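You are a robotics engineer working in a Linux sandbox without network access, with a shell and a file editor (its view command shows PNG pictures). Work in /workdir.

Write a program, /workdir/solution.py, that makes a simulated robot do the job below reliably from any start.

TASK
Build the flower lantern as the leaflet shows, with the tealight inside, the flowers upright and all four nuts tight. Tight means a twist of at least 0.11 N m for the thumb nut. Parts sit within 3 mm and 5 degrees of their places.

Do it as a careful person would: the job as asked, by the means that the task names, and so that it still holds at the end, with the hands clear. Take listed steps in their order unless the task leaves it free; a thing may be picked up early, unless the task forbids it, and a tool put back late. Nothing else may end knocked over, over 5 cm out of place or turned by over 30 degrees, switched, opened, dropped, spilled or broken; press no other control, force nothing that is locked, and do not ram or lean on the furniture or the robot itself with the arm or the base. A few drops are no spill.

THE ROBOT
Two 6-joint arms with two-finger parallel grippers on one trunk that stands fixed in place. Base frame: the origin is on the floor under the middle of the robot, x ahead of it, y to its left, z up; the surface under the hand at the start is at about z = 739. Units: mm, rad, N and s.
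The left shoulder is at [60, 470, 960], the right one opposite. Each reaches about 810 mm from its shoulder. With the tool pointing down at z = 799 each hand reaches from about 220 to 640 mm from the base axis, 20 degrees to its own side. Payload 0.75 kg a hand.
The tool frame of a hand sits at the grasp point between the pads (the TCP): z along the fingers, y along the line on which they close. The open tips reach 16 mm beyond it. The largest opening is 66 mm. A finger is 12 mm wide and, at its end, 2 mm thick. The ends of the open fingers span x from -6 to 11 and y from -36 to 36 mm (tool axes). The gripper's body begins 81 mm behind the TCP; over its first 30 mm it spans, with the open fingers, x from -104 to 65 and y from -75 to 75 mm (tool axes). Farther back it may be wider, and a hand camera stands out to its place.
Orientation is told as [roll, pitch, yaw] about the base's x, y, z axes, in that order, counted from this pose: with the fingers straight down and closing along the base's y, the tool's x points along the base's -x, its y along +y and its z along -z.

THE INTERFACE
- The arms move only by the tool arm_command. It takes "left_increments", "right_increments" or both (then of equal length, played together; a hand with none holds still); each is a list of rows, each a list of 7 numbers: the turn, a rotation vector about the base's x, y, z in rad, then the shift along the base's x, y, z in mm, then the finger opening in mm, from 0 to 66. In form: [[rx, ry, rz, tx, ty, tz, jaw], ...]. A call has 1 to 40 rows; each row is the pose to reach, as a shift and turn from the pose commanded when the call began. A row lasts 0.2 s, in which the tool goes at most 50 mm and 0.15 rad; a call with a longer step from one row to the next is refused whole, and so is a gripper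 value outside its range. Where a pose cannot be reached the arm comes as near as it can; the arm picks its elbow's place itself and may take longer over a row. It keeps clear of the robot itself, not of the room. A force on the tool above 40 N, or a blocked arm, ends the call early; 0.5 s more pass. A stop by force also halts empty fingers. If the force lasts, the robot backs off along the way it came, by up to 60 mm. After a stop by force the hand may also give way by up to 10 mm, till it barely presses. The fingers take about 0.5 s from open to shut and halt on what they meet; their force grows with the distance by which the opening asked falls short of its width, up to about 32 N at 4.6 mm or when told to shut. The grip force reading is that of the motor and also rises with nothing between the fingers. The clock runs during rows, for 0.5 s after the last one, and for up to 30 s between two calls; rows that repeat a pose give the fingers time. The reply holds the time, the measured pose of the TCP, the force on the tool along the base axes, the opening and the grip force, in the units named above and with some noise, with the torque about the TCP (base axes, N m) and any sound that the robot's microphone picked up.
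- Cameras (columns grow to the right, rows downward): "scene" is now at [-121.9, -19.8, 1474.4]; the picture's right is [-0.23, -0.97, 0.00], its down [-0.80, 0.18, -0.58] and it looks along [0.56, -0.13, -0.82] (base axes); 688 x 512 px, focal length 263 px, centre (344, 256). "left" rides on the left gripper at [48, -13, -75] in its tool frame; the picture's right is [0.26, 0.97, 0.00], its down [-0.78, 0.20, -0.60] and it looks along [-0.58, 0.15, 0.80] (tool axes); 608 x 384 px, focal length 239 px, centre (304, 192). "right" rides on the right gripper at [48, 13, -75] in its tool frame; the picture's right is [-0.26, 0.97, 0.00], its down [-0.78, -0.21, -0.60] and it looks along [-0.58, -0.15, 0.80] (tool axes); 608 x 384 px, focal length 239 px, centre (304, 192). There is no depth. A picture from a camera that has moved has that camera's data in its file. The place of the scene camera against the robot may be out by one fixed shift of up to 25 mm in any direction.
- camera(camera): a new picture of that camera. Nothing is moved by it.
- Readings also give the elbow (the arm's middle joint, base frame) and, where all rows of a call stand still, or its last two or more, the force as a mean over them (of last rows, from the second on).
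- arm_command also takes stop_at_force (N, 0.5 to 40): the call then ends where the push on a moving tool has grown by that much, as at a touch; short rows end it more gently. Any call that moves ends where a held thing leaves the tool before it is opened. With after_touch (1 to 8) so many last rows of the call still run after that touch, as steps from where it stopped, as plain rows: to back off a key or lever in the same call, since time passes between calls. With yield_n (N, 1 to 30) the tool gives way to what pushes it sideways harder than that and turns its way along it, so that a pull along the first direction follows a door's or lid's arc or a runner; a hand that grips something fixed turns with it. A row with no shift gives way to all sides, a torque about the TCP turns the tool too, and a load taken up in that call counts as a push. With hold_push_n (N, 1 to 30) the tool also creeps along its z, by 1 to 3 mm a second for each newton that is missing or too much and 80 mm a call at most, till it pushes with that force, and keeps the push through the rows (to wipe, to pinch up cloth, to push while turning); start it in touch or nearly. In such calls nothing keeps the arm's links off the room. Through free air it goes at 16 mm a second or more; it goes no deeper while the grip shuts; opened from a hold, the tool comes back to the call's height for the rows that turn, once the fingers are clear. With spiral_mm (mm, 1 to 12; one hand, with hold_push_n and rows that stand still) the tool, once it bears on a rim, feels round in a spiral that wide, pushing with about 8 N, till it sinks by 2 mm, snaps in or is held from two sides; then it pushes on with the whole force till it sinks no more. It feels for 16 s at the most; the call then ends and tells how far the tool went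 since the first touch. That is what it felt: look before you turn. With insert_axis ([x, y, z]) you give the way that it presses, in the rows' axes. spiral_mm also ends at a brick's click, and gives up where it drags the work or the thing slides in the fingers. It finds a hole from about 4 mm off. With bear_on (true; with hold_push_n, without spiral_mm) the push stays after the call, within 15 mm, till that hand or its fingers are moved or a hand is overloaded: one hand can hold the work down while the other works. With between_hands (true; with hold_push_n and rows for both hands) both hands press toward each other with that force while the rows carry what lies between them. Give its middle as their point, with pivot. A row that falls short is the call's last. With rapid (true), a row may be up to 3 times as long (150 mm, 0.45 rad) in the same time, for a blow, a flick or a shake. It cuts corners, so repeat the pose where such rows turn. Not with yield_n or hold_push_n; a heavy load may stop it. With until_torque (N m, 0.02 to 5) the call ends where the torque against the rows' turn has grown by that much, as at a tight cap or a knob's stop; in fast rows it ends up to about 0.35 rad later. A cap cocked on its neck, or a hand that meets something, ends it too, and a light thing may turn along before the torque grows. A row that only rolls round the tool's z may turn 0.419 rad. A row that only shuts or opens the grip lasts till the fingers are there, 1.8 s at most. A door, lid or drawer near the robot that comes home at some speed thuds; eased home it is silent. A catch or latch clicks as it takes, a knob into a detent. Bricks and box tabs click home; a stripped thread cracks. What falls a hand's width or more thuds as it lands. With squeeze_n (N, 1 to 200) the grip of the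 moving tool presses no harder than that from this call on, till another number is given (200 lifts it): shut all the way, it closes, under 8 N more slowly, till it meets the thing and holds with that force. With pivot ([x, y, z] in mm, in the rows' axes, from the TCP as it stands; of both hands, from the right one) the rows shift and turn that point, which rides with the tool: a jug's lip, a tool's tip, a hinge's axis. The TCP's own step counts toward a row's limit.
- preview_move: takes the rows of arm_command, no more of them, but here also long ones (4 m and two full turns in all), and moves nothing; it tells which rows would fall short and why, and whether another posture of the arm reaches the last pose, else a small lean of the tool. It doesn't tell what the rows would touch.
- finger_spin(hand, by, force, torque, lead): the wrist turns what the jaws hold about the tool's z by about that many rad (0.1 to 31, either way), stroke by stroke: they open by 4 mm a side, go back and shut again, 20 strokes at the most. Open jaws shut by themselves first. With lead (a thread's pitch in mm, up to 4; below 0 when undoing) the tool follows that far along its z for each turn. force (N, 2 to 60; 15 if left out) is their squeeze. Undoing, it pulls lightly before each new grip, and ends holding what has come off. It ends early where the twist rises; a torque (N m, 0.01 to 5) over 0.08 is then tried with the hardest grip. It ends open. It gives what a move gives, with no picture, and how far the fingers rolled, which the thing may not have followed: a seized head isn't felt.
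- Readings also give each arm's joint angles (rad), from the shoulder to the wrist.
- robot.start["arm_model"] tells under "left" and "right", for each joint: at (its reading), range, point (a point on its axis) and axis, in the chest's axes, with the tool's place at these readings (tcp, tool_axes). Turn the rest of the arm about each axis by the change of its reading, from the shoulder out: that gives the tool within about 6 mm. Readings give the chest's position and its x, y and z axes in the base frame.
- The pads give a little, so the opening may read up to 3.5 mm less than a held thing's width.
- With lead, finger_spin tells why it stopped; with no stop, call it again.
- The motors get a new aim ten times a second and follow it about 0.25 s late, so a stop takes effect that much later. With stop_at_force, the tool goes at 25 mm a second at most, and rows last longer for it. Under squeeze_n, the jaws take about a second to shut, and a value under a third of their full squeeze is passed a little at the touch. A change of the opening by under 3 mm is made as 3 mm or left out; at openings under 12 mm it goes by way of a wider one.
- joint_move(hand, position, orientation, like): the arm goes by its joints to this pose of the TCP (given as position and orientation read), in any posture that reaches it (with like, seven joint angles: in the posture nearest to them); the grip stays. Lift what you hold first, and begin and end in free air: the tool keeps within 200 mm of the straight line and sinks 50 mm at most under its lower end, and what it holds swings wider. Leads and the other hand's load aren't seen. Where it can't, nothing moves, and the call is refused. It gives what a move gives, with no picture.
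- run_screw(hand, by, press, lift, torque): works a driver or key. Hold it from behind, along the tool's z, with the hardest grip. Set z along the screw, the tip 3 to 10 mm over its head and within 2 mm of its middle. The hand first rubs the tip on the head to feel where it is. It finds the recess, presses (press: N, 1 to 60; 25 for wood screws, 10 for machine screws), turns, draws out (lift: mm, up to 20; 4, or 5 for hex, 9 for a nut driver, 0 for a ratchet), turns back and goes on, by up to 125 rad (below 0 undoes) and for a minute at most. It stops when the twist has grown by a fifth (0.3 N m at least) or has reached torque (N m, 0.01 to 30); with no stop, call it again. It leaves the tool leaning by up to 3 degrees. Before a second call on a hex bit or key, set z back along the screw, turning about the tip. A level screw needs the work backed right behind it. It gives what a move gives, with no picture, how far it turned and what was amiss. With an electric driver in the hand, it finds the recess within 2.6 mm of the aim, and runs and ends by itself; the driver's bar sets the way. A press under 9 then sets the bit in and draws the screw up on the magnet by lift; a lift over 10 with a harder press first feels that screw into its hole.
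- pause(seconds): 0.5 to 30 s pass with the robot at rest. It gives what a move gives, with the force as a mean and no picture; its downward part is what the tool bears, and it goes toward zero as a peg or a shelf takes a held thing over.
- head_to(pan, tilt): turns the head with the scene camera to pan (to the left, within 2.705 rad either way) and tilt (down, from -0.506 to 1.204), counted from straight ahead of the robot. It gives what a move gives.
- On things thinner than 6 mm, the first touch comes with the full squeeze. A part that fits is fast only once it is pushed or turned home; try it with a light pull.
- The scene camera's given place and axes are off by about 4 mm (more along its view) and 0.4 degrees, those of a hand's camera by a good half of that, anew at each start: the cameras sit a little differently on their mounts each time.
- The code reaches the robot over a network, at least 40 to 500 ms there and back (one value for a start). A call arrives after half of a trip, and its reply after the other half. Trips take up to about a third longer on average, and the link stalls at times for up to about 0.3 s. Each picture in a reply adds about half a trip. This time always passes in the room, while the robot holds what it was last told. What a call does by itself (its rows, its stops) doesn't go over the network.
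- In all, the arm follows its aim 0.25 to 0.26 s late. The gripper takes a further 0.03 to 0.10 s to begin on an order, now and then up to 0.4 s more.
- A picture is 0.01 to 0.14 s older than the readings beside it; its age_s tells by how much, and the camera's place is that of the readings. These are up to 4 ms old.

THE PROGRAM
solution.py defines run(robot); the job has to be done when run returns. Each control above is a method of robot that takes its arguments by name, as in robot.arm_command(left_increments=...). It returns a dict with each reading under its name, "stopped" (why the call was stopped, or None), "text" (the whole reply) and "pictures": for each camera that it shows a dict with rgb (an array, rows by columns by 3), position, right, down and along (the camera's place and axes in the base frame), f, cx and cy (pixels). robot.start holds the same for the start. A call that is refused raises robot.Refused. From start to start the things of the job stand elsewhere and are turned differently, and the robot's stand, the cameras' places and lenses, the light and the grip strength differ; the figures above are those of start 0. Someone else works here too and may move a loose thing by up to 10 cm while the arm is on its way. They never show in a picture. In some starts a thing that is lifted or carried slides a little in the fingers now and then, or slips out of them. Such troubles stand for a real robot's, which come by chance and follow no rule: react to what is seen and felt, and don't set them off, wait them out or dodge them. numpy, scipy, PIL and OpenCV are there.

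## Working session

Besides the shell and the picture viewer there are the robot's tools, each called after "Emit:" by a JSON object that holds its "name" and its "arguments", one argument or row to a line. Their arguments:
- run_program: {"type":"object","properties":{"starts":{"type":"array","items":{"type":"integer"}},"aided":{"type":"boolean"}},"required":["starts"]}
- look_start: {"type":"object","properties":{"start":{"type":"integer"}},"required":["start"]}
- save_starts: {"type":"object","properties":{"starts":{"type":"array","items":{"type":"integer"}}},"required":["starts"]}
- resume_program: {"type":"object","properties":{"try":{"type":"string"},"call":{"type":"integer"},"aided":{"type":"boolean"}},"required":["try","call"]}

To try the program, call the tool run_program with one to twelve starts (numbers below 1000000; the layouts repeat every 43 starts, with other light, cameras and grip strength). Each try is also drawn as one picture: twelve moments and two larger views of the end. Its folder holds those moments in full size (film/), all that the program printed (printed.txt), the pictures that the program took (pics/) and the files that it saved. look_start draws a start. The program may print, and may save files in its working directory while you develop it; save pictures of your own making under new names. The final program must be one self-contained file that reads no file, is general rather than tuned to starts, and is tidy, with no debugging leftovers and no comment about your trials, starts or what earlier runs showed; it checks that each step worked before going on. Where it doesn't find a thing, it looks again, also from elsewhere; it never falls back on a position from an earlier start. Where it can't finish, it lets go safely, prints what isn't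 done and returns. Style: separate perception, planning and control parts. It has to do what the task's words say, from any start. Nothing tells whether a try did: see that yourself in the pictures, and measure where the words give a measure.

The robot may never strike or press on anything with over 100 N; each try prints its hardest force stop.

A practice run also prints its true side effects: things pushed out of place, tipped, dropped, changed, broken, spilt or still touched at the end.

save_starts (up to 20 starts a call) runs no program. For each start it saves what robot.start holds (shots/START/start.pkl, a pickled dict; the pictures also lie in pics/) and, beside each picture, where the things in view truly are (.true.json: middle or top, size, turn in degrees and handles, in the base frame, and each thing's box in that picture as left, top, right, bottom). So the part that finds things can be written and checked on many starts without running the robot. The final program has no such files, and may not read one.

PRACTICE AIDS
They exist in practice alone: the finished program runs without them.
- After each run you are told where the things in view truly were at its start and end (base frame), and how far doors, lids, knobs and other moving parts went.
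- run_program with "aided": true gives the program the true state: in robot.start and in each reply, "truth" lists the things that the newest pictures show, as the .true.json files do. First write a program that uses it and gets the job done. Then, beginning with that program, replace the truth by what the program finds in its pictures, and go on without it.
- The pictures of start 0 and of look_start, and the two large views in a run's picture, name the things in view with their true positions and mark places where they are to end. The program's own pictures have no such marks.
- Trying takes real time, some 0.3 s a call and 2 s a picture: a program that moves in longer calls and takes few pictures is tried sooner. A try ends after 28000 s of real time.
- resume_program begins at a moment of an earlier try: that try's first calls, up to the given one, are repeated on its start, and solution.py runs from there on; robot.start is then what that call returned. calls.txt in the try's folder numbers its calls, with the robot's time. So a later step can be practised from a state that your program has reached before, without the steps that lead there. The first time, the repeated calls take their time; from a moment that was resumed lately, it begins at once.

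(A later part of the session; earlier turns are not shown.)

```bash
cd /workdir; cat dev/p1_basics.py dev/p2_shapes.py
```

```text
"""Builds the flower lantern of the leaflet: tealight, posts, panes, roof and thumb nuts.

Lengths are in mm, angles in rad, poses are 4 x 4 matrices in the robot's base frame.
"""
import copy
import functools
import itertools

import cv2
import numpy as np
from scipy import ndimage
from scipy.spatial import ConvexHull
from scipy.spatial.transform import Rotation

# ======================================================================================
# Geometry
# ======================================================================================

UP = np.array([0.0, 0.0, 1.0])
SIDES = {"left": 1, "right": -1}


class Trouble(Exception):
    """A step did not work out."""


def rot(vector):
    return Rotation.from_rotvec(vector).as_matrix()


def rotvec(matrix):
    return Rotation.from_matrix(matrix).as_rotvec()


def rot_x(a):
    c, s = np.cos(a), np.sin(a)
    return np.array([[1, 0, 0], [0, c, -s], [0, s, c]])


def rot_y(a):
    c, s = np.cos(a), np.sin(a)
    return np.array([[c, 0, s], [0, 1, 0], [-s, 0, c]])


def rot_z(a):
    c, s = np.cos(a), np.sin(a)
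    return np.array([[c, -s, 0], [s, c, 0], [0, 0, 1]])


def pose(position=(0, 0, 0), axes=None):
    T = np.eye(4)
    T[:3, 3] = position
    if axes is not None:
        T[:3, :3] = axes
    return T


def inverse(T):
    return pose(-T[:3, :3].T @ T[:3, 3], T[:3, :3].T)


def apply(T, points):
    return np.asarray(points, float) @ T[:3, :3].T + T[:3, 3]


def shifted(T, shift):
    return pose(T[:3, 3] + shift, T[:3, :3])


def raised(T, height):
    return shifted(T, UP * height)


def difference(to, start):
    """Shift and rotation vector, along the base axes, that lead from start to to."""
    return np.r_[to[:3, 3] - start[:3, 3], rotvec(to[:3, :3] @ start[:3, :3].T)]


def moved(T, step):
    return pose(T[:3, 3] + step[:3], rot(step[3:]) @ T[:3, :3])


def between(a, b, spacing=15.0):
    """Poses on the straight way from a to b, b included."""
    step = difference(b, a)
    count = int(max(np.linalg.norm(step[:3]) / spacing, np.linalg.norm(step[3:]) / 0.1)) + 1
    return [moved(a, step * k / count) for k in range(1, count + 1)]


def unit(v):
    return v / np.maximum(np.linalg.norm(v, axis=-1, keepdims=True), 1e-9)


def wrap(angle, period=2 * np.pi):
    return (angle + period / 2) % period - period / 2


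def yaw_of(T):
    return np.arctan2(T[1, 0] - T[0, 1], T[0, 0] + T[1, 1])


def tilt_of(T):
    return np.arccos(np.clip(T[2, 2], -1, 1))


def standing(x, y, z, yaw=0.0):
    return pose((x, y, z), rot_z(yaw))


def turn_between(a, b):
    """The shortest rotation that takes direction a to direction b."""
    axis = np.cross(a, b)
    return rot(unit(axis) * np.arctan2(np.linalg.norm(axis), a @ b))


POINTING_DOWN = np.diag([-1.0, 1.0, -1.0])


def tool_axes(roll, pitch, yaw):
    return rot_z(yaw) @ rot_y(pitch) @ rot_x(roll) @ POINTING_DOWN


class Kinematics:
    """One arm's linkage, and how its true posture and camera differ from the readings."""

    UPPER_ARM = np.array([59.55, 0.0, 300.0])
    FOREARM = 300.0
    HAND = 199.7
    WRIST_TO_TOOL = np.array([[0, 0, 1.0], [0, 1, 0], [-1, 0, 0]])
    # Spread of the errors: joint offsets, sag of the joints, shift and turn of the camera.
    ERROR_SPREAD = np.array([0.03, 0.01, 0.01, 0.06, 0.05, 0.05,
                             1e-5, 0.004, 0.004, 0.01, 0.004, 1e-5,
                             1.5, 1.5, 1.5, 0.003, 0.003, 0.003])

    def __init__(self, shoulder, mount):
        self.shoulder = np.asarray(shoulder, float)
        self.mount = mount
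        self.errors = np.zeros(len(self.ERROR_SPREAD))
        self.stand = np.eye(4)  # the robot's frame in one that is truly level

    def links(self, q):
        """Elbow, wrist, the six joint axes and the tool's pose."""
        R = rot_z(q[0]) @ rot_y(q[1])
        elbow = self.shoulder + R @ self.UPPER_ARM
        fore = R @ rot_y(q[2] - np.pi / 2)
        wrist = elbow + fore[:, 0] * self.FOREARM
        hand = fore @ rot_x(q[3]) @ rot_y(q[4])
        axes = np.array([UP, R[:, 1], R[:, 1], fore[:, 0], hand[:, 1], hand[:, 0]])
        return elbow, wrist, axes, pose(wrist + hand[:, 0] * self.HAND, hand @ rot_x(q[5]) @ self.WRIST_TO_TOOL)

    def forward(self, q):
        return self.links(q)[3]

    def jacobian(self, q, point=None):
        elbow, wrist, axes, T = self.links(q)
        pivots = np.array([self.shoulder, self.shoulder, elbow, wrist, wrist, wrist])
        return np.vstack([np.cross(axes, (T[:3, 3] if point is None else point) - pivots).T, axes.T])

    def solve(self, T):
        """Joint angles with the elbow up, or None beyond the arm's reach."""
        w = T[:3, 3] - T[:3, 2] * self.HAND - self.shoulder
        out, distance, upper = np.hypot(w[0], w[1]), np.linalg.norm(w), np.linalg.norm(self.UPPER_ARM)
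        cosine = (upper ** 2 + distance ** 2 - self.FOREARM ** 2) / (2 * upper * distance)
        if abs(cosine) > 1:
            return None
        lean = np.arctan2(out, w[2]) - np.arccos(cosine)
        fore = np.arctan2(out - upper * np.sin(lean), w[2] - upper * np.cos(lean))
        waist, shoulder = np.arctan2(w[1], w[0]), lean - np.arctan2(self.UPPER_ARM[0], self.UPPER_ARM[2])
        W = (rot_z(waist) @ rot_y(fore - np.pi / 2)).T @ T[:3, :3] @ self.WRIST_TO_TOOL.T
        return np.array([waist, shoulder, fore - shoulder, np.arctan2(W[1, 0], -W[2, 0]),
                         np.arccos(np.clip(W[0, 0], -1, 1)), np.arctan2(W[0, 1], W[0, 2])])

    def weight_arms(self, q):
        """Lever of the hand's weight about each joint, in forearm lengths."""
        T = self.forward(q)
        return -self.jacobian(q, T[:3, 3] - 130 * T[:3, 2])[2] / self.FOREARM

    def deviation(self, q, errors=None):
        """True minus read joint angles."""
        errors = self.errors if errors is None else errors
        return errors[:6] + errors[6:12] * self.weight_arms(q)

    def camera_in_tool(self, errors=None):
        return moved(self.mount, (self.errors if errors is None else errors)[12:])

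    def true_tool(self, q, errors=None):
        return self.stand @ self.forward(q + self.deviation(q, errors))

    def true_camera(self, q, errors=None):
        return self.true_tool(q, errors) @ self.camera_in_tool(errors)

    def reading_for(self, T):
        """The joint readings at which the tool truly is at T, or None."""
        q = self.solve(inverse(self.stand) @ T)
        return None if q is None else q - self.deviation(q - self.errors[:6])


# ======================================================================================
# The shapes of the kit's parts and of the gripper
# ======================================================================================

COLOURS = ("brown", "pink", "reddish", "gold", "white", "tan", "any")


def convex(corners):
    """The planes of the convex body round the corners; inside, plane @ (x, y, z, 1) < 0."""
    return np.unique(ConvexHull(corners).equations.round(6), axis=0)


def box(xs, ys, zs):
    return np.array(list(itertools.product(xs, ys, zs)), float)


def ring_directions(count):
    angles = np.arange(count) * 2 * np.pi / count
    return np.c_[np.cos(angles), np.sin(angles), np.zeros(count)]


def outside_by(planes, points):
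    return (points @ planes[:, :3].T + planes[:, 3]).max(-1)


def line(a, b, spacing):
    count = max(1, round(np.linalg.norm(np.subtract(b, a)) / spacing))
    return np.add(a, (np.arange(count)[:, None] + 0.5) / count * np.subtract(b, a))


class Shape:
    """A rigid thing made of blocks and drums; its origin is the middle of its underside."""

    def __init__(self, name, colour, spacing, turns):
        self.name, self.colour, self.spacing = name, colour, spacing
        self.turns = turns          # how many turns about z leave it the same; 0 for a round thing
        self.solids, self.drums = [], []
        self.edges = np.zeros((0, 13))  # point, direction, the normals of the two faces, colour
        self.skin = np.zeros((0, 3))

    def add_edge(self, points, direction, face, other_face, colour=None):
        columns = np.broadcast_arrays(points, direction, face, other_face)
        index = np.full((len(points), 1), COLOURS.index(colour or self.colour))
        self.edges = np.vstack([self.edges, np.hstack([*columns, index])])

    def block(self, size, foot=(0, 0, 0)):
        half, axes = np.array(size) / 2, np.eye(3)
        middle = foot + UP * half
        self.solids.append(convex(middle + half * box(*[(-1, 1)] * 3)))
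        for i, s, t in itertools.product(range(3), (-1, 1), (-1, 1)):
            along, face, other = axes[i], s * axes[i - 1], t * axes[i - 2]
            ends = [middle + half * (face + other + end * along) for end in (-1, 1)]
            self.add_edge(line(*ends, self.spacing), along, face, other)
        ticks = [np.linspace(-h, h, int(h / 2.5) + 2) for h in half]
        points = box(*ticks)
        self.skin = np.vstack([self.skin, middle + points[(abs(points) == half).any(1)]])
        return self

    def circle(self, radius, middle, face, outward=1, colour=None):
        out = ring_directions(max(12, round(2 * np.pi * radius / min(self.spacing, 2.0))))
        self.add_edge(middle + radius * out, np.cross(UP, out), face, outward * out if outward else face, colour)
        return self

    def drum(self, radius, height, foot=(0, 0, 0), colour=None, rims=True, solid=True):
        foot, out = np.array(foot, float), ring_directions(16)
        ends = foot, foot + UP * height
        if solid:
            self.solids.append(convex(np.vstack([end + radius * out for end in ends])))
        if rims:
            self.circle(radius, ends[0], -UP, colour=colour).circle(radius, ends[1], UP, colour=colour)
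        self.drums.append((line(*ends, self.spacing), radius, COLOURS.index(colour or self.colour)))
        out = ring_directions(int(radius * 1.3) + 3)
        levels = np.linspace(*ends, int(height / 4) + 2)
        self.skin = np.vstack([self.skin, (levels[:, None] + radius * out).reshape(-1, 3)])
        return self

    def square(self, side, middle):
        for out in ring_directions(4):
            along = np.cross(UP, out)
            ends = [middle + side / 2 * (out + end * along) for end in (-1, 1)]
            self.add_edge(line(*ends, self.spacing), along, UP, UP)
        return self

    def finish(self):
        """Leaves out the edges at which its pieces join."""
        points, across = self.edges[:, :3], 0.2 * (self.edges[:, 6:9] - self.edges[:, 9:12])
        joined = np.zeros(len(points), bool)
        for planes, sign in itertools.product(self.solids, (-1, 1)):
            joined |= outside_by(planes, points + sign * across) < -0.01
        self.edges = self.edges[~joined]
        low, high = self.skin.min(0), self.skin.max(0)
        self.height, self.middle = high[2], (low + high) / 2
        self.radius = np.linalg.norm(self.skin[:, :2], axis=1).max()
        self.bound = np.linalg.norm(self.skin - self.middle, axis=1).max()
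        return self

    def outline(self, eye):
        """The edges that face the eye: points, directions, outward directions (zero within
        the outline) and colours."""
        e = self.edges
        facing = [((eye - e[:, :3]) * e[:, k:k + 3]).sum(1) > 0 for k in (6, 9)]
        outward = (e[:, 6:9] + e[:, 9:12]) * (facing[0] != facing[1])[:, None]
        rows = [np.hstack([e[:, :6], outward, e[:, 12:]])[facing[0] | facing[1]]]
        for middles, radius, colour in self.drums:
            toward = (eye - middles[0]) * [1, 1, 0]
            if np.linalg.norm(toward) > 1.5 * radius:
                for sign in (-1, 1):
                    out = rot_z(sign * np.arccos(radius / np.linalg.norm(toward))) @ unit(toward)
                    rows.append(np.hstack([middles + radius * out, np.tile([*UP, *out, colour], (len(middles), 1))]))
        rows = np.vstack(rows)
        return rows[:, :3], rows[:, 3:6], rows[:, 6:9], rows[:, 9].astype(int)

    def hides(self, points, eye):
        """Which points the shape hides from the eye, both in its own frame."""
        hidden = np.zeros(len(points), bool)
        ways = eye - points
        nearest = np.clip(((self.middle - points) * ways).sum(1) / (ways ** 2).sum(1), 0, 1)
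        near = np.linalg.norm(points + nearest[:, None] * ways - self.middle, axis=1) < self.bound
        if near.any():
            for planes in self.solids:
                rate = ways[near] @ planes[:, :3].T + 1e-9
                meets = -(points[near] @ planes[:, :3].T + planes[:, 3] + 0.3) / rate
                enters = np.where(rate < 0, meets, 0).max(1, initial=0)
                hidden[near] |= enters < np.where(rate > 0, meets, 1).min(1, initial=1)
        return hidden


ROD_PLACES = 40.0 * np.array([[1, 1, 0], [-1, 1, 0], [-1, -1, 0], [1, -1, 0]])
BASE_TOP, POCKET_FLOOR, RING_TOP, ROD_TOP = 20.0, 15.0, 28.0, 119.0
POST_WIDTH, POST_HEIGHT = 18.0, 92.0
PANE_WIDTH, PANE_THICKNESS, PANE_HEIGHT = 68.0, 4.0, 85.0
ROOF_PLATE, KNOB_RADIUS = 5.0, 18.0
NUT_RADIUS, NUT_HEIGHT = 10.0, 11.5
TEALIGHT_RADIUS, TEALIGHT_HEIGHT = 19.0, 19.5
BOARD_SIZE = np.array([300.0, 640.0, 11.0])


def base_shape():
    shape = Shape("base", "brown", 3.0, 4).block((120, 120, BASE_TOP))
    shape.drum(22.4, RING_TOP - BASE_TOP, UP * BASE_TOP, "gold", rims=False, solid=False)
    shape.circle(22.5, UP * (RING_TOP - 1), UP, 1, "gold").circle(19.9, UP * (RING_TOP - 1), UP, -1, "gold")
    for place in ROD_PLACES:
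        shape.square(20.5, place + UP * BASE_TOP)
        shape.drum(2.4, ROD_TOP - 12 - BASE_TOP, place + UP * BASE_TOP, "any", rims=False)
        shape.drum(2.4, 12, place + UP * (ROD_TOP - 12), "any")
    return shape.finish()


def post_shape():
    shape = Shape("post", "brown", 2.0, 4).block((11, 11, POST_HEIGHT))
    for place in ROD_PLACES:
        shape.block((6.5, 6.5, POST_HEIGHT), np.sign(place) * (POST_WIDTH - 6.6) / 2)
    return shape.circle(3.0, UP * POST_HEIGHT, UP, 0, "any").circle(3.0, 0 * UP, -UP, 0, "any").finish()


def roof_shape():
    shape = Shape("roof", "brown", 3.0, 4).block((112, 112, ROOF_PLATE))
    for place in ROD_PLACES:
        shape.circle(3.6, place + UP * ROOF_PLATE, UP, 0, "any")
    shape.drum(KNOB_RADIUS, 30, UP * ROOF_PLATE).circle(KNOB_RADIUS, UP * ROOF_PLATE, UP, 0)
    return shape.drum(10, 7, UP * 35, rims=False).finish()


def nut_shape():
    shape = Shape("nut", "gold", 1.5, 0).drum(NUT_RADIUS, NUT_HEIGHT - 1.2, 0.6 * UP)
    for level, face in ((0, -UP), (NUT_HEIGHT, UP)):
        shape.circle(2.75, UP * level, face, 0, "any").circle(NUT_RADIUS - 0.6, UP * level, face, 0)
    return shape.finish()


def tealight_shape():
    shape = Shape("tealight", "white", 2.0, 0).drum(TEALIGHT_RADIUS, TEALIGHT_HEIGHT)
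    return shape.drum(3.5, 12, UP * (TEALIGHT_HEIGHT + 3), "gold", rims=False).finish()


BASE, POST, ROOF, NUT, TEALIGHT = base_shape(), post_shape(), roof_shape(), nut_shape(), tealight_shape()
PANE = Shape("pane", "reddish", 2.0, 2).block((PANE_WIDTH, PANE_THICKNESS, PANE_HEIGHT)).finish()
BOARD = Shape("board", "tan", 8.0, 2).block(BOARD_SIZE).finish()

# Cuts through a finger: z, the two ends in x, and its inner and outer face from the pad's plane.
FINGER_CUTS = ((16, -1, 6, 0, 2), (0, -8, 11, 1, 11), (-20, -16, 17, 2, 19), (-48, -29, 27, 5, 24), (-75, -22, 22, 5, 24))
FINGERTIP = 16.0
FULL_OPENING = 66.0


def finger_corners(opening, sign):
    return np.vstack([box((x0, x1), sign * (opening / 2 + np.array([inner, outer])), (z,))
                      for z, x0, x1, inner, outer in FINGER_CUTS])
```

```bash
cd /workdir; cat dev/p3_calib.py dev/p4_fit.py
```

```text
# ======================================================================================
# Perception: pictures and self-calibration
# ======================================================================================

def camera_pose(picture):
    u, _, vt = np.linalg.svd(np.array([picture["right"], picture["down"], picture["along"]], float).T)
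    return pose(picture["position"], u @ vt)


class View:
    """A picture of a hand's camera, with the arm's posture when it was taken."""

    def __init__(self, picture, side, kinematics, opening):
        self.rgb = np.asarray(picture["rgb"], np.uint8)
        self.f = picture["f"]
        self.centre = np.array([picture["cx"], picture["cy"]]) - 0.5
        self.side, self.kinematics, self.opening = side, kinematics, opening
        self.joints = kinematics.solve(camera_pose(picture) @ inverse(kinematics.mount))
        self.balance = np.ones(3)
        self.locate()

    def locate(self):
        self.tool = self.kinematics.true_tool(self.joints)
        self.camera = self.tool @ self.kinematics.camera_in_tool()
        self.eye = self.camera[:3, 3]

    def moved_to(self, tool):
        """The view's geometry with the tool at another pose."""
        view = copy.copy(self)
        view.free, view.tool, view.camera = self.free, tool, tool @ self.kinematics.camera_in_tool()
        view.eye = view.camera[:3, 3]
        return view

    def project(self, points):
        """Pixels of points, and how far they lie along the view."""
        local = (points - self.eye) @ self.camera[:3, :3]
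        depth = local[..., 2]
        return local[..., :2] / np.maximum(depth, 1.0)[..., None] * self.f + self.centre, depth

    def rays(self, pixels):
        flat = (np.asarray(pixels, float) - self.centre) / self.f
        return unit(np.concatenate([flat, np.ones(flat.shape[:-1] + (1,))], -1) @ self.camera[:3, :3].T)

    def uncovered(self, margin=5):
        """The pixels that the hand's own fingers leave free."""
        mask = np.ones(self.rgb.shape[:2], np.uint8)
        for sign in (-1, 1):
            pixels, depth = self.project(apply(self.tool, finger_corners(self.opening, sign)))
            cv2.fillConvexPoly(mask, cv2.convexHull(pixels[depth > 8].round().astype(np.int32)), 0)
        return cv2.erode(mask, np.ones((2 * margin + 1,) * 2), borderValue=0)

    def tints(self):
        """Logarithms of red over green and of green over blue, and the brightness."""
        r, g, b = (cv2.GaussianBlur(self.rgb, (0, 0), 0.6).astype(np.float32) * self.balance + 4).transpose(2, 0, 1)
        return np.log(r / g), np.log(g / b), (r + g + b) / 3

    def colours(self):
        """How well each pixel fits each of COLOURS, from 0 to 255."""
        warm, yellow, bright = self.tints()
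        red = warm - 0.55 * yellow
        above = lambda value, level, soft: np.clip(0.5 + (value - level) / soft, 0, 1)
        maps = (above(red, 0.10, 0.08) * above(yellow, 0.03, 0.08) * above(-bright, -175, 30),
                above(red, 0.13, 0.08) * above(-yellow, -0.07, 0.08) * above(bright, 45, 20),
                above(red, 0.10, 0.08),
                above(yellow, 0.80, 0.20) * above(-red, 0.04, 0.10),
                above(-np.hypot(warm, yellow), -0.2, 0.1) * above(bright, 90, 40),
                above(-abs(red), -0.09, 0.06) * above(-abs(yellow - 0.47), -0.24, 0.08) * above(bright, 60, 20),
                np.ones_like(red))
        return (255 * np.array(maps)).astype(np.uint8)

    def free(self):
        return self.uncovered()


def feature_tracks(views, masks):
    """Points of the room that several views show: lists of (view's index, pixel)."""
    sift = cv2.SIFT_create(1500, contrastThreshold=0.012, enable_precise_upscale=True)
    pixels, descriptors = [], []
    for view, mask in zip(views, masks):
        keys, d = sift.detectAndCompute(cv2.cvtColor(view.rgb, cv2.COLOR_RGB2GRAY), mask.astype(np.uint8))
        pixels.append(np.array([k.pt for k in keys]).reshape(-1, 2))
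        descriptors.append(None if len(keys) < 10 else np.sqrt(d / d.sum(1, keepdims=True)))
    parent = {}

    def root(a):
        while parent.setdefault(a, a) != a:
            a = parent[a]
        return a

    for i, j in itertools.combinations(range(len(views)), 2):
        if descriptors[i] is None or descriptors[j] is None:
            continue
        likeness = descriptors[i] @ descriptors[j].T
        rows = np.arange(len(likeness))
        best, second = np.argpartition(-likeness, 1, axis=1)[:, :2].T
        distinct = 1 - likeness[rows, best] < 0.6 * (1 - likeness[rows, second])
        a = rows[distinct & (likeness.argmax(0)[best] == rows)]
        if len(a) < 12:
            continue
        flat = [(pixels[k][n] - views[k].centre) / views[k].f for k, n in ((i, a), (j, best[a]))]
        _, agree = cv2.findEssentialMat(*flat, np.eye(3), cv2.RANSAC, 0.995, 0.9 / views[i].f, 300)
        if agree is not None and agree.sum() >= 11:
            for n in a[agree[:, 0] > 0]:
                parent[root((i, n))] = root((j, best[n]))
    groups = {}
    for key in list(parent):
        groups.setdefault(root(key), []).append(key)
    return [[(i, pixels[i][n]) for i, n in group] for group in groups.values()
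            if len({i for i, _ in group}) == len(group)]


def triangulate(eyes, rays):
    across = np.eye(3) - rays[:, :, None] * rays[:, None, :]
    return np.linalg.solve(across.sum(0) + 1e-9 * np.eye(3), np.einsum("nij,nj->i", across, eyes))


def calibrate(views, masks):
    """Finds both arms' errors by bundle adjustment. Returns the points of the room that it used."""
    arms = {view.side: view.kinematics for view in views}
    size = len(Kinematics.ERROR_SPREAD)
    first = {side: size * k for k, side in enumerate(arms)}
    points, seen = [], []
    for track in feature_tracks(views, masks):
        eyes = np.array([views[i].eye for i, _ in track])
        rays = np.array([views[i].rays(pixel) for i, pixel in track])
        point = triangulate(eyes, rays)
        if ((rays @ rays.T).min() < np.cos(0.12) and np.linalg.norm(point - eyes, axis=1).min() > 100
                and (unit(point - eyes) * rays).sum(1).min() > np.cos(0.15)):
            seen += [(i, len(points), *((pixel - views[i].centre) / views[i].f)) for i, pixel in track]
            points.append(point)
    if len(points) < 60:
        raise Trouble("too few features to calibrate the arms")
    points, seen = np.array(points), np.array(seen)
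    of_view, of_point, measured = seen[:, 0].astype(int), seen[:, 1].astype(int), seen[:, 2:]
    firmness = np.tile(Kinematics.ERROR_SPREAD, len(arms)) ** -2.0
    for step in range(30):
        slopes = np.zeros((len(views), 6, len(firmness)))
        for view, slope in zip(views, slopes):
            view.locate()
            for k, nudge in enumerate(1e-5 * np.eye(size)):
                nudged = view.kinematics.true_camera(view.joints, view.kinematics.errors + nudge)
                slope[:, first[view.side] + k] = difference(nudged, view.camera) / 1e-5
        cameras = np.array([view.camera for view in views])[of_view]
        lever = points[of_point] - cameras[:, :3, 3]
        local = np.einsum("nji,nj->ni", cameras[:, :3, :3], lever)
        depth = np.maximum(local[:, 2:], 20.0)
        miss = (local[:, :2] / depth - measured) * views[0].f
        by_local = np.concatenate([np.tile(np.eye(2), (len(miss), 1, 1)), -(local[:, :2] / depth)[..., None]], 2)
        by_point = by_local * (views[0].f / depth)[..., None] @ cameras[:, :3, :3].transpose(0, 2, 1)
        by_error = np.concatenate([-by_point, np.cross(by_point, lever[:, None])], 2) @ slopes[of_view]
        distance = np.linalg.norm(miss, axis=1)
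        weight = 1 / (1 + (distance / max(0.6, 12 * 0.8 ** step)) ** 2) / 0.4 ** 2
        own = np.tile(np.eye(3) / 200.0 ** 2, (len(points), 1, 1))
        mixed, pull = np.zeros((len(points), len(firmness), 3)), np.zeros((len(points), 3))
        np.add.at(own, of_point, np.einsum("n,nki,nkj->nij", weight, by_point, by_point))
        np.add.at(mixed, of_point, np.einsum("n,nki,nkj->nij", weight, by_error, by_point))
        np.add.at(pull, of_point, -np.einsum("n,nki,nk->ni", weight, by_point, miss))
        flat, flat_weight = by_error.reshape(-1, len(firmness)), np.repeat(weight, 2)
        errors = np.concatenate([arm.errors for arm in arms.values()])
        own = np.linalg.inv(own)
        carried = mixed @ own
        change = np.linalg.solve(
            flat.T * flat_weight @ flat + np.diag(firmness) - np.einsum("pik,pjk->ij", carried, mixed, optimize=True),
            -flat.T @ (flat_weight * miss.ravel()) - firmness * errors - np.einsum("pik,pk->i", carried, pull))
        points += np.einsum("pij,pj->pi", own, pull - change @ mixed)
        for side, arm in arms.items():
            arm.errors = arm.errors + change[first[side]:first[side] + size]
    for view in views:
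        view.locate()
    if np.median(distance) > 1.0:
        raise Trouble("the arms could not be calibrated")
    return points[np.bincount(of_point, distance < 1.0) >= 3]


# ======================================================================================
# Perception: fitting a shape to the edges in pictures
# ======================================================================================

HUE_STRESSED = 2 * np.eye(3) - np.ones((3, 3)) / 3  # so that shadows count for less


def spread_of(shift, turn):
    """Covariance of a pose from the deviations along and about the three axes."""
    return np.diag(np.r_[np.broadcast_to(shift, 3), np.broadcast_to(turn, 3)] ** 2.0)


def carried(spread, lever):
    """The covariance of a pose whose origin lies by lever from that of the given one."""
    transfer = np.eye(6)
    transfer[:3, 3:] = np.cross(np.eye(3), lever).T
    return transfer @ spread @ transfer.T


class Fit:
    """A fitted pose and its covariance; support is the share of the expected edges that was
    found, and seen is their length in pixels."""

    def __init__(self, T, spread, support=0.0, seen=0.0):
        self.pose, self.spread, self.support, self.seen = T, spread, support, seen


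def sample(image, pixels, interpolation=cv2.INTER_LINEAR):
    pixels = pixels.astype(np.float32)
    return cv2.remap(image, pixels[..., 0], pixels[..., 1], interpolation, borderMode=cv2.BORDER_REPLICATE)


def expected_edges(shape, T, view, others, held):
    """Where the view should show edges of the shape at T (in the tool's frame if it is held):
    pixels, normals, colours, whether they are outline, lengths, and slopes by a step of T."""
    frame = view.tool if held else np.eye(4)
    world = frame @ T
    eye = apply(inverse(world), view.eye)
    points, along, outward, colours = shape.outline(eye)
    pixels, depth = view.project(apply(world, points))
    keep = (depth > 30) & (sample(view.free, pixels[None], cv2.INTER_NEAREST)[0] > 0)
    keep[keep] = ~shape.hides(points[keep], eye)
    for other in others:
        if keep.any():
            into = inverse(other.pose)
            keep[keep] = ~other.shape.hides(apply(into @ world, points[keep]), apply(into, view.eye))
    points, along, outward, colours, pixels, depth = (a[keep] for a in (points, along, outward, colours, pixels, depth))
    way = view.project(apply(world, points + along))[0] - pixels
    normals = unit(way) @ [[0, 1], [-1, 0]]
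    aside = ((view.project(apply(world, points + outward))[0] - pixels) * normals).sum(1)
    normals[aside < 0] *= -1
    slant = -(normals * (pixels - view.centre)).sum(1) / view.f
    by_shift = np.c_[normals, slant] * (view.f / depth)[:, None] @ view.camera[:3, :3].T @ frame[:3, :3]
    slopes = np.c_[by_shift, np.cross(points @ T[:3, :3].T, by_shift)]
    return pixels, normals, colours, outward.any(1), np.linalg.norm(way, axis=1) * shape.spacing, slopes


def edges_across(view, pixels, normals, colours, is_outline, reach, count):
    """Offsets and strengths of the likeliest edges along each normal."""
    offsets = np.arange(-reach - 1.5, reach + 1.6, 0.5)
    places = pixels[:, None] + offsets[:, None] * normals[:, None]
    along = (normals @ [[0, 1], [-1, 0]])[:, None]
    image = view.rgb.astype(np.float32)
    profile = sum(sample(image, places + k * along, cv2.INTER_CUBIC) for k in (-0.9, 0, 0.9)) / 3
    change = np.linalg.norm((profile[:, 2:] - profile[:, :-2]) @ HUE_STRESSED, axis=2)
    own = np.zeros(places.shape[:2])
    for colour in np.unique(colours):
        own[colours == colour] = sample(view.colours[colour], places[colours == colour]) / 255
    before, here, after = change[:, 1:-3], change[:, 2:-2], change[:, 3:-1]
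    contrast = here / (profile[:, 3:-3].mean(2) + 25)
    inner, outer = own[:, :-6], own[:, 6:]
    plain = (colours == COLOURS.index("any"))[:, None]
    suits = np.where(is_outline[:, None], inner * (1 - 0.5 * outer * ~plain), 0.6 * np.maximum(inner, outer))
    strengths = contrast ** 2 / (contrast ** 2 + 0.15 ** 2) * (0.1 + 0.9 * suits) * ((here >= before) & (here > after))
    strengths *= sample(view.free, places[:, 3:-3], cv2.INTER_NEAREST)
    peaks = offsets[3:-3] + 0.25 * (before - after) / np.minimum(before - 2 * here + after, -1e-6)
    best = np.argsort(-strengths, axis=1)[:, :count]
    return np.take_along_axis(peaks, best, 1), np.take_along_axis(strengths, best, 1)


def fit_shape(shape, guess, spread, views, others=(), held=False):
    """The pose near the guess at which the shape's edges lie best on those in the views.

    A seventh unknown, by how many pixels outlines seem too wide, is fitted along.
    """
    prior = np.zeros((7, 7))
    prior[:6, :6], prior[6, 6] = spread + 1e-10 * np.eye(6), 0.2 ** 2
    firmness, T = np.linalg.inv(prior), guess
    for wide in (True, False, False):
        rows = []
        for view in views:
            pixels, normals, colours, is_outline, lengths, slopes = expected_edges(shape, T, view, others, held)
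            if len(pixels) >= 8:
                doubt = np.sqrt(np.percentile((slopes @ spread * slopes).sum(1), 90))
                reach = np.clip(round(2.5 * doubt), 3, 28) if wide else 3
                lengths = np.minimum(lengths, 3.0)
                rows.append((np.c_[slopes, is_outline], lengths, lengths / max(6.0, lengths.sum() / 80), np.full(len(pixels), reach),
                             *edges_across(view, pixels, normals, colours, is_outline, reach, 5 if wide else 3)))
        if not rows:
            return Fit(guess, spread)
        slopes, lengths, weights, reach, peaks, strengths = (np.concatenate(column) for column in zip(*rows))
        back = np.r_[difference(guess, T), 0]
        steps, blurs = np.zeros((1, 7)), (0.9, 0.7, 0.6, 0.6)

        def matches(blur):
            misses = peaks.astype(np.float32) - (steps @ slopes.T).astype(np.float32)[..., None]
            return strengths.astype(np.float32) * np.exp(-0.5 * np.minimum((misses / np.float32(blur)) ** 2, 50))

        def best(blur, count):
            gain = np.log1p(matches(blur).max(2) / 0.2) @ weights
            return steps[np.argsort(0.5 * ((steps - back) @ firmness * (steps - back)).sum(1) - gain)[:count]]

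        if wide:
            blur = max(1.0, np.median(reach) / 6)
            draws = np.random.default_rng(0).normal(size=(int(np.clip(4e5 / len(peaks), 60, 40 * np.median(reach))), 7))
            steps = np.vstack([steps, 1.2 * draws @ np.linalg.cholesky(prior).T])
            steps, blurs = best(blur, 10), np.geomspace(blur, 0.7, 8)
        for blur in blurs:
            shares = matches(blur)
            shares = shares / (shares.sum(2, keepdims=True) + 0.15) * (weights / (0.6 * blur) ** 2)[:, None]
            normal = (slopes.T * shares.sum(2)[:, None]) @ slopes + firmness
            steps = np.linalg.solve(normal, ((shares * peaks).sum(2) @ slopes + firmness @ back)[..., None])[..., 0]
        steps = best(0.7, 1)
        T = moved(T, steps[0, :6])
    found = np.minimum(matches(0.8)[0].max(1) / 0.4, 1)
    return Fit(T, np.linalg.inv(normal[0])[:6, :6], found @ lengths / lengths.sum(), lengths.sum())
```

```bash
cd /workdir; cat dev/p5_world.py dev/p6_plan.py
```

```text
# ======================================================================================
# What is known of the bench
# ======================================================================================

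RACK = Shape("rack", "tan", 4.0, 2).block((52, 18, 13)).finish()
POST_TOP = POCKET_FLOOR + POST_HEIGHT

# Where the parts belong, in the base's frame, in the leaflet's order.
SEATS = {
    TEALIGHT: [pose(UP * BASE_TOP)],
    POST: [pose(place + UP * POCKET_FLOOR) for place in ROD_PLACES],
    PANE: [standing(0, 0, BASE_TOP, k * np.pi / 2) @ pose((0, 40, 0)) for k in range(4)],
    ROOF: [pose(UP * POST_TOP)],
    NUT: [pose(place + UP * (POST_TOP + ROOF_PLATE)) for place in ROD_PLACES],
}
# How far above its seat a part first meets what guides it there.
ENTRY = {TEALIGHT: RING_TOP - BASE_TOP, POST: ROD_TOP - POCKET_FLOOR, PANE: POST_TOP - BASE_TOP,
         ROOF: ROD_TOP - POST_TOP, NUT: ROD_TOP - POST_TOP - ROOF_PLATE}


class Part:
    """A thing at its pose; seat is its number among SEATS once it is built in."""

    def __init__(self, shape, T):
        self.shape, self.pose, self.seat = shape, T, None

    @property
    def middle(self):
        return apply(self.pose, self.shape.middle)

    @property
    def skin(self):
        return apply(self.pose, self.shape.skin)


class Bench:
    """The board, the parts and the panes' racks."""

    def __init__(self, board):
        self.board = board  # the pose of the middle of its top
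        self.level = board[2, 3]
        self.parts, self.racks = [], []

    @property
    def base(self):
        return self.loose(BASE)[0]

    def loose(self, shape=None):
        return [part for part in self.parts if shape in (None, part.shape) and part.seat is None]

    def built(self, shape=None):
        return [part for part in self.parts if shape in (None, part.shape) and part.seat is not None]

    def lantern(self):
        return [self.base, *self.built()]

    def open_seats(self, shape):
        return [k for k in range(len(SEATS[shape])) if k not in [part.seat for part in self.built(shape)]]

    def seat_pose(self, shape, seat):
        return self.base.pose @ SEATS[shape][seat]

    def others(self, *parts):
        return [part for part in self.parts + self.racks if part not in parts]

    def move_base(self, T):
        change = T @ inverse(self.base.pose)
        for part in self.lantern():
            part.pose = change @ part.pose

    def beyond_edge(self, points):
        """How far points lie outside the board's outline."""
        return (abs(apply(inverse(self.board), points)[..., :2]) - BOARD_SIZE[:2] / 2).max(-1)

    def height_over_ground(self, points):
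        """The distance of points from the board or the table."""
        over = points[..., 2] - self.level
        return np.minimum(np.maximum(over, self.beyond_edge(points)), over + BOARD_SIZE[2])

    def ceiling(self):
        """The height above which all is clear."""
        return max([self.level + ROD_TOP] + [part.pose[2, 3] + part.shape.height for part in self.built()]) + 18


# ======================================================================================
# Planning
# ======================================================================================

HAND_BLOCKS = (box((-25, 25), (-75, 75), (-100, -73)),     # the fingers' rail
               box((40, 65), (-33, 33), (-115, -72)),      # the camera
               box((-110, 65), (-28, 28), (-140, -93)),    # the brackets
               box((-35, 35), (-35, 35), (-240, -100)))    # the wrist
LEAST_JOINTS = np.array([-2.0, -1.6, 0.1, -2.6, 0.3, -2.9])
MOST_JOINTS = np.array([2.0, 1.15, 2.9, 2.6, 2.1, 2.9])
WRIST_REACH = 592.0
STAND_OFF = 45.0  # from where a thing is looked at before it is gripped


@functools.lru_cache
def hand_model(opening):
    """The planes of the hand's convex pieces, and points along their edges."""
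    pieces = [finger_corners(opening, -1), finger_corners(opening, 1), *HAND_BLOCKS]
    return [convex(corners) for corners in pieces], np.vstack(pieces)


class Grip:
    """A way to hold a shape: the tool's pose in the shape's frame, and the width between the pads."""

    def __init__(self, point, in_tool, width, tilt, yaw=0.0, gap=9.0):
        self.tool = pose(point, tool_axes(0, -tilt, yaw)) @ pose(-np.array(in_tool, float))
        self.width, self.tilt = width, tilt
        self.opening = min(FULL_OPENING, width + 2 * gap)


def tilts(least, most):
    return np.radians([t for t in (*range(-90, -10, 10), *range(-10, 30, 5), *range(30, 91, 10)) if least <= t <= most])


GRIPS = {
    POST: [Grip(UP * (POST_HEIGHT - 15), (2, 0, 6), POST_WIDTH, t) for t in tilts(-70, 70)],
    PANE: [Grip(UP * (PANE_HEIGHT - 12), (2, 0, 6), PANE_THICKNESS, t) for t in tilts(-30, 40)],
    ROOF: [Grip(UP * 22, (1, 0, 6), 2 * KNOB_RADIUS, t, yaw) for t in tilts(0, 30) for yaw in np.arange(4) * np.pi / 8],
    NUT: [Grip(UP * NUT_HEIGHT / 2, (0, 0, 12.5), 2 * NUT_RADIUS, t, gap=7) for t in tilts(-60, 60)],
    TEALIGHT: [Grip(UP * 15, (1.5, 0, 11), 2 * TEALIGHT_RADIUS, t) for t in tilts(-60, 60)],
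}
MOST_TILT = {TEALIGHT: 0.1, POST: 0.6, PANE: 0.6, ROOF: 0.6, NUT: 0.0}  # of a grip to build in with


@functools.lru_cache
def symmetries(shape):
    """The poses at which a shape looks as it does at the origin."""
    count = shape.turns or 24
    turns = [standing(0, 0, 0, k * 2 * np.pi / count) for k in range(count)]
    if shape in (POST, NUT):
        turns += [pose(UP * shape.height, rot_x(np.pi)) @ turn for turn in turns]
    return np.array(turns)


def backed(T, distance):
    return T @ pose((0, 0, -distance))


def wrist_distance(kinematics, tools):
    wrists = tools[..., :3, 3] - Kinematics.HAND * tools[..., :3, 2]
    return np.linalg.norm(wrists - apply(kinematics.stand, kinematics.shoulder), axis=-1)


def stretch_cost(distance):
    return np.where(distance < WRIST_REACH, (np.maximum(distance - 545, 0) / 25) ** 2, np.inf)


class Planner:
    """Chooses hands, grips, places and ways; a cost of infinity stands for impossible."""

    def __init__(self, bench, kinematics):
        self.bench, self.kinematics = bench, kinematics

    def clearance(self, T, opening, obstacles):
        """How far the hand at T stays from the obstacles' points, the ground and the leaflet."""
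        solids, corners = hand_model(round(opening))
        corners = apply(T, corners)
        on_board = apply(inverse(self.bench.board), corners)
        behind = BOARD_SIZE[0] / 2 + 45 + 0.5 * on_board[:, 2].clip(0) - on_board[:, 0]
        least = min(behind.min(), 3 * self.bench.height_over_ground(corners).min())
        points = obstacles[(obstacles > corners.min(0) - 20).all(1) & (obstacles < corners.max(0) + 20).all(1)]
        if len(points):
            points = apply(inverse(T), points)
            least = min(least, *(outside_by(planes, points).min() for planes in solids))
        return least

    def obstacles(self, *without):
        return np.vstack([part.skin for part in self.bench.others(*without)])

    def posture_cost(self, side, T):
        q = self.kinematics[side].reading_for(T)
        if q is None or (q < LEAST_JOINTS).any() or (q > MOST_JOINTS).any():
            return np.inf
        return 0.15 * q[5] ** 2 + 0.3 * q[3] ** 2

    def best_tool(self, side, tools, lift, opening, obstacles, back=0.0):
        """The cheapest of the tool poses, each also to be reached raised by lift and backed by back."""
        kinematics, lifted = self.kinematics[side], tools.copy()
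        lifted[:, 2, 3] += lift
        lean = np.arccos(np.clip(-tools[:, 2, 2], -1, 1))
        costs = stretch_cost(np.max([wrist_distance(kinematics, T) for T in (tools, lifted, backed(tools, back))], 0))
        costs = costs + np.where(lean < 1.1, (lean / 0.4) ** 2, np.inf)
        best = np.inf, None
        for k in np.argsort(costs):
            if costs[k] >= best[0]:
                break
            cost = costs[k] + max(self.posture_cost(side, T) for T in (tools[k], lifted[k]))
            if cost < best[0]:
                room = min(self.clearance(backed(tools[k], d), opening, obstacles) for d in {0, back / 2, back})
                cost += (6 / room) ** 2 if room > 1.5 else np.inf
                if cost < best[0]:
                    best = cost, tools[k]
        return best

    def taking(self, side, part, grip, obstacles):
        """The cost of taking a part with a grip, and the tool's pose for it."""
        tools = part.pose @ symmetries(part.shape) @ grip.tool
        return self.best_tool(side, tools, 25, grip.opening, obstacles, STAND_OFF)

    def putting(self, side, shape, places, held, width, lift, obstacles):
        """The cost of putting a shape, at held in the tool's frame, on the best of the places."""
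        upright = [turn for turn in symmetries(shape) if turn[2, 2] > 0]
        tools = np.array([place @ turn @ inverse(held) for place in places for turn in upright])
        return self.best_tool(side, tools, lift, width + 5, obstacles)

    def building(self, side, shape, seat, held, width, obstacles):
        return self.putting(side, shape, [self.bench.seat_pose(shape, seat)], held, width, ENTRY[shape] + 12, obstacles)

    def building_grips(self, shape, seats):
        """The (cost, side, grip, seat) with which the shape can be built in."""
        obstacles = self.obstacles()
        options = [(self.building(side, shape, seat, inverse(grip.tool), grip.width, obstacles)[0], side, grip, seat)
                   for side in SIDES for grip in GRIPS[shape] if abs(grip.tilt) <= MOST_TILT[shape] for seat in seats]
        return sorted((option for option in options if option[0] < np.inf), key=lambda option: option[0])

    def direct(self, parts, options):
        """The cheapest (part, side, grip, seat) that builds in one of the parts, or None."""
        best = np.inf, None
        for part in parts:
            obstacles, tried = self.obstacles(part), set()
            for cost, side, grip, seat in options:
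                if cost < best[0] and (side, grip) not in tried:
                    tried.add((side, grip))
                    cost += self.taking(side, part, grip, obstacles)[0]
                    if cost < best[0]:
                        best = cost, (part, side, grip, seat)
        return best[1]

    def lowest(self, T, load):
        """The height of the lowest point of the hand and of load, points in its frame."""
        return apply(T, np.vstack([hand_model(round(FULL_OPENING))[1], load]))[:, 2].min()

    def aloft(self, side, T, load):
        """T raised over all on the bench, and drawn toward the shoulder as far as that needs."""
        kinematics = self.kinematics[side]
        T = raised(T, max(0, self.bench.ceiling() - self.lowest(T, load)))
        inward = unit((kinematics.shoulder - T[:3, 3] + Kinematics.HAND * T[:3, 2]) * [1, 1, 0])
        while wrist_distance(kinematics, T) > WRIST_REACH + 4:
            T = shifted(T, 2 * inward)
        return T

    def way(self, side, start, goal, load):
        """Tool poses that lead from start to goal: up, across and down, unless it is near."""
        step = difference(goal, start)
        if np.hypot(*step[:2]) < 12 and np.linalg.norm(step[3:]) < 0.12:
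            return between(start, goal)
        kinematics = self.kinematics[side]
        up, over = (self.aloft(side, T, load) for T in (start, goal))
        a, b = (kinematics.reading_for(T) for T in (up, over))
        across = [self.aloft(side, kinematics.true_tool(q), load) for q in np.linspace(a, b, 2 + int(abs(b - a).max() / 0.15))]
        return between(start, up) + across[1:] + between(over, goal)
```

```bash
cd /workdir; cat dev/p7_arm.py dev/p8_skills.py solution.py
```

```text
# ======================================================================================
# Control: one arm
# ======================================================================================

class Arm:
    """Moves a tool to true poses, making up for the friction in the arm's joints."""

    # How far a joint's command must turn back before the joint follows.
    SLACK = np.array([0.0045, 0.030, 0.013, 0.007, 0.007, 0.007])

    def __init__(self, robot, side):
        self.robot, self.side = robot, side
        mount = inverse(self.read_pose(robot.start)) @ camera_pose(robot.start["pictures"][side])
        self.kinematics = Kinematics((60, 470 * SIDES[side], 960), mount)
        self.lead = np.zeros(6)  # where each command stands within that slack
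        self.jaw = FULL_OPENING
        self.balance = np.ones(3)
        self.read(robot.start)

    def read_pose(self, reply):
        return pose(reply[self.side + "_position"], tool_axes(*reply[self.side + "_orientation"]))

    def read(self, reply):
        self.reply = reply
        self.joints = self.kinematics.solve(self.read_pose(reply))
        self.opening = reply[self.side + "_grip_width"]
        self.force = np.array(reply.get(self.side + "_mean force", reply[self.side + "_ft_force"]))

    @property
    def tool(self):
        return self.kinematics.true_tool(self.joints)

    def look(self):
        view = View(self.robot.camera(camera=self.side)["pictures"][self.side], self.side, self.kinematics, self.opening)
        view.balance = self.balance
        return view

    def postures(self, poses):
        postures = [self.kinematics.reading_for(T) for T in poses]
        if any(q is None for q in postures):
            raise Trouble(f"a pose is out of the {self.side} arm's reach")
        return postures

    def commands(self, postures, speed):
        """Commanded joint angles, row by row, that lead the joints through the postures."""
        stations, lead = [self.joints + self.lead], self.lead
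        for before, q in zip([self.joints, *postures], postures):
            lead = np.where(abs(q - before) > 4e-4, np.sign(q - before) * self.SLACK / 2, lead)
            stations.append(q + lead)
        fine = np.vstack([stations[0], *(np.linspace(a, b, 2 + int(abs(b - a).max() / 0.05))[1:]
                                         for a, b in zip(stations, stations[1:]))])
        tools = [self.kinematics.forward(q) for q in fine]
        steps = np.array([difference(b, a) for a, b in zip(tools, tools[1:])])
        cost = np.maximum(np.linalg.norm(steps[:, :3], axis=1) / (0.2 * speed), np.linalg.norm(steps[:, 3:], axis=1) / 0.135)
        reached = np.r_[0, np.cumsum(cost + 1e-9)]
        marks = np.linspace(0, reached[-1], int(reached[-1]) + 2)
        if len(marks) > 2:
            marks = np.insert(marks, -1, 0.25 * marks[-2] + 0.75 * marks[-1])
        return np.array([np.interp(marks, reached, column) for column in fine.T]).T

    def rows(self, commands):
        origin = self.kinematics.forward(commands[0])
        steps = [difference(self.kinematics.forward(q), origin) for q in commands[1:]]
        return [[*map(float, step[3:]), *map(float, step[:3]), float(self.jaw)] for step in steps]

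    def follow(self, commands, reply):
        """Takes in the reply to the commands."""
        before = self.joints
        self.read(reply)
        went = self.joints - before
        slack = np.clip(commands[-1] - self.joints, -self.SLACK / 2, self.SLACK / 2)
        last = commands[-1] - commands[max(len(commands) - 3, 0)]
        self.lead = np.where((abs(went) > 0.004) & (went * last > 0), np.sign(went) * self.SLACK / 2, slack)
        if reply["stopped"]:
            self.lead = np.zeros(6)

    def send(self, commands, **options):
        for first in range(0, len(commands) - 1, 38):
            chunk = commands[first:first + 39]
            self.follow(chunk, self.robot.arm_command(**{self.side + "_increments": self.rows(chunk)}, **options))
            if self.reply["stopped"]:
                break
        return self.reply["stopped"]

    def pass_through(self, postures, speed=200, **options):
        stopped = self.send(self.commands(postures, speed), **options)
        if stopped and not options:
            raise Trouble(f"the {self.side} arm was stopped: {stopped}")
        return stopped

    def line(self, T, speed=100, **options):
        return self.pass_through(self.postures(between(self.tool, T)), speed, **options)

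    def stay(self, rows=1, **options):
        return self.send(np.tile(self.joints + self.lead, (rows + 1, 1)), **options)

    def set_jaw(self, opening, **options):
        self.jaw = float(np.clip(opening, 0, FULL_OPENING))
        self.stay(**options)

    def miss(self, T, point):
        """By what shift of the point (given in the tool's frame) and what turn the tool misses T."""
        return difference(T @ pose(point), self.tool @ pose(point))

    def settle(self, T, point=(0, 0, 0), across=0.5, along=1.5, angle=0.012, tries=8):
        """Nudges the joints until the point lies within across (level) and along (in height) of its place."""
        allowed = np.array([across, across, along, angle, angle, angle])
        for _ in range(tries):
            miss = self.miss(T, point)
            if (np.hypot(*miss[:2]) < across) and (abs(miss) < allowed).all():
                return True
            self.nudge(miss, point, allowed)
        return False

    def nudge(self, miss, point, allowed):
        """One small step, preferring joints that need not turn back."""
        q = self.joints + self.kinematics.deviation(self.joints)
        slopes = self.kinematics.jacobian(q, apply(self.kinematics.forward(q), point)) / allowed[:, None]
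        best = None
        for used in itertools.product((True, False), repeat=6):
            used, step = np.array(used), np.zeros(6)
            part = slopes[:, used]
            step[used] = np.linalg.solve(part.T @ part + np.eye(used.sum()) / 0.1 ** 2, part.T @ (miss / allowed))
            take_up = abs(np.sign(step) * self.SLACK / 2 - self.lead)
            scatter = (0.1 * self.SLACK.clip(max=0.012) + 0.12 * take_up) * used * np.linalg.norm(slopes, axis=0)
            cost = ((slopes @ step - miss / allowed) ** 2).sum() + (scatter ** 2).sum()
            if used.any() and (best is None or cost < best[0]):
                best = cost, step
        step = best[1]
        start = self.joints + self.lead
        lead = np.where(step != 0, np.sign(step) * self.SLACK / 2, self.lead)
        goal = self.joints + step + lead
        self.send(np.linspace(start, goal, 2 + int(abs(goal - start).max() / 0.04)))


# ======================================================================================
# Control: the hands' skills
# ======================================================================================

PARKED = {side: pose((260, 440 * sign, 1000), POINTING_DOWN) for side, sign in SIDES.items()}


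class Hand:
    """An arm that takes, carries and puts the bench's parts."""

    def __init__(self, arm, bench, planner):
        self.arm, self.side, self.bench, self.planner = arm, arm.side, bench, planner
        self.part = self.held = self.width = None  # what it holds, at which pose in the tool's frame

    def travel(self, T):
        load = np.zeros((0, 3)) if self.part is None else apply(self.held, self.part.shape.skin[::7])
        self.arm.pass_through(self.arm.postures(self.planner.way(self.side, self.arm.tool, T, load)))
        self.carry()

    def park(self):
        if np.linalg.norm(difference(self.arm.tool, PARKED[self.side])[:3]) > 40:
            self.travel(PARKED[self.side])

    def carry(self):
        if self.part is not None:
            self.part.pose = self.arm.tool @ self.held

    def locate(self, part, views, shift=3.0):
        """Corrects the pose of a part that stands on the bench."""
        flat = tilt_of(part.pose) < 0.1
        lean = 0.03 if part.shape is PANE else 0.003 if flat else 0.1
        spread = spread_of([shift, shift, 0.4 if flat else 1.5], [lean, lean, shift / max(part.shape.radius, 40)])
        others = self.bench.others(*(self.bench.lantern() if part.shape is BASE and False else [part]))
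        fit = fit_shape(part.shape, part.pose, spread, views, others)
        log("   locate", part.shape.name, txt(fit.pose), mm(difference(fit.pose, part.pose)), "%.2f %d" % (fit.support, fit.seen))
        debug(views[-1], part.shape, fit.pose, others, False)
        if fit.support < 0.5:
            raise Trouble(f"the {part.shape.name} is not where it was")
        if part.shape is BASE:
            self.bench.move_base(fit.pose)
        part.pose = fit.pose

    def feel_held(self, view):
        """Corrects the pose of the held part in the tool's frame."""
        spread = carried(spread_of([1.5, 0.7, 1.0], [0.01, 0.04, 0.015]), self.held[:3, 3] - (0, 0, 8))
        fit = fit_shape(self.part.shape, self.held, spread, [view], held=True)
        log("   held", mm(difference(fit.pose, self.held)), "%.2f %d" % (fit.support, fit.seen))
        debug(view, self.part.shape, fit.pose, (), True)
        self.held = fit.pose
        self.carry()

    def take(self, part, grip):
        arm = self.arm
        tool = self.planner.taking(self.side, part, grip, self.planner.obstacles(part))[1]
        in_part = inverse(part.pose) @ tool
        arm.jaw = grip.opening
        self.travel(backed(tool, STAND_OFF))
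        self.locate(part, [arm.look()])
        tool = part.pose @ in_part
        arm.line(backed(tool, 22))
        arm.line(backed(tool, 5), 60)
        arm.settle(tool, across=1.0, along=1.0, angle=0.02, tries=3)
        log("   at grip", mm(arm.miss(tool, (0, 0, 0))))
        arm.set_jaw(0)
        log("   width", arm.opening)
        if abs(arm.opening - grip.width + 1) > 2.5:
            raise Trouble(f"the grip missed the {part.shape.name}")
        self.part, self.width = part, grip.width
        self.held = inverse(arm.tool) @ tool @ inverse(grip.tool)
        arm.line(raised(arm.tool, 25), 60)
        self.feel_held(arm.look())

    def let_go(self, gap=2.5):
        self.carry()
        self.arm.set_jaw(self.width + 2 * gap)
        self.part = None

    def viewpoint(self, near, part):
        """A pose level with near from which the camera shows the part well."""
        kinematics, best = self.arm.kinematics, (-np.inf, near)
        for shift in np.vstack([np.zeros(3), 45 * ring_directions(8), 90 * ring_directions(8)]):
            T = shifted(near, shift)
            if wrist_distance(kinematics, T) < WRIST_REACH:
                view = self.last_view.moved_to(T)
                others = self.bench.others(part, self.part) + ([Part(self.part.shape, T @ self.held)] if self.part else [])
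                length = np.minimum(expected_edges(part.shape, part.pose, view, others, False)[4], 3).sum()
                best = max(best, (min(length, 800) - 3 * np.linalg.norm(shift), T), key=lambda pair: pair[0])
        return best[1]

    def press(self, T, depth, speed=20, **options):
        """Goes down to depth below T; returns how far above T the tool then is."""
        self.arm.line(raised(T, -depth), speed, **options)
        self.carry()
        return self.arm.tool[2, 3] - T[2, 3]

    def bring(self, seat):
        """Brings the held part over its seat and returns the tool's pose for the seat."""
        arm, bench, shape = self.arm, self.bench, self.part.shape
        tool = self.planner.building(self.side, shape, seat, self.held, self.width, self.planner.obstacles(self.part))[1]
        if tool is None:
            raise Trouble(f"the {shape.name} can't be built in as it is held")
        in_base = inverse(bench.base.pose) @ tool @ self.held
        self.last_view = arm.look()
        self.travel(self.viewpoint(self.planner.aloft(self.side, raised(tool, ENTRY[shape] + 12), apply(self.held, shape.skin[::7])), bench.base))
        view = arm.look()
        self.feel_held(view)
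        self.locate(bench.base, [view])
        return bench.base.pose @ in_base @ inverse(self.held)
exec(open('/workdir/dev/rig.py').read())
def run(robot):
    robot=Spy(robot)
    try: body(robot)
    finally: finish(5); pickle.dump(robot.log,open('log.pkl','wb'))
def body(robot):
    bench,planner,H=rig(robot)
    for n,shape in enumerate([TEALIGHT]+[POST]*4):
        DEBUG[0]=n<2
        t=time.time(); opts=planner.building_grips(shape,bench.open_seats(shape)); plan=planner.direct(bench.loose(shape),opts)
        if plan is None: print('no plan',shape.name,[(round(o[0],1),o[1],round(o[2].tilt,2)) for o in opts]); continue
        part,side,grip,seat=plan; h=H[side]; arm=h.arm
        print(shape.name,side,grip.tilt,seat,'plan %.1fs'%(time.time()-t),'t',arm.reply['t'])
        H['left' if side=='right' else 'right'].park()
        h.take(part,grip); tool=h.bring(seat); E=ENTRY[shape]; p=h.held[:3,3]
        h.travel(raised(tool,E+12)); arm.line(raised(tool,E+3),20); arm.settle(raised(tool,E+3),p,across=0.8,tries=3); print('   above',mm(arm.miss(raised(tool,E+3),p)))
        if E>20:
            print('   in',h.press(raised(tool,E),9),mm(arm.miss(tool,p)),arm.force)
            print('   down',h.press(tool,-10,stop_at_force=10),mm(arm.miss(tool,p)),arm.force,arm.reply['stopped'])
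        print('   seat',h.press(tool,5),mm(arm.miss(tool,p)),arm.force)
        h.let_go(); part.seat=seat; print('   open',mm(arm.miss(tool,p)))
        arm.line(raised(tool,45),60); h.locate(part,[arm.look()],1.0); print('   rel',txt(inverse(bench.seat_pose(shape,seat))@part.pose),brief(robot,'base'),brief(robot,shape.name))
    save_state('posts',bench,H); print('calls',robot.n)
```

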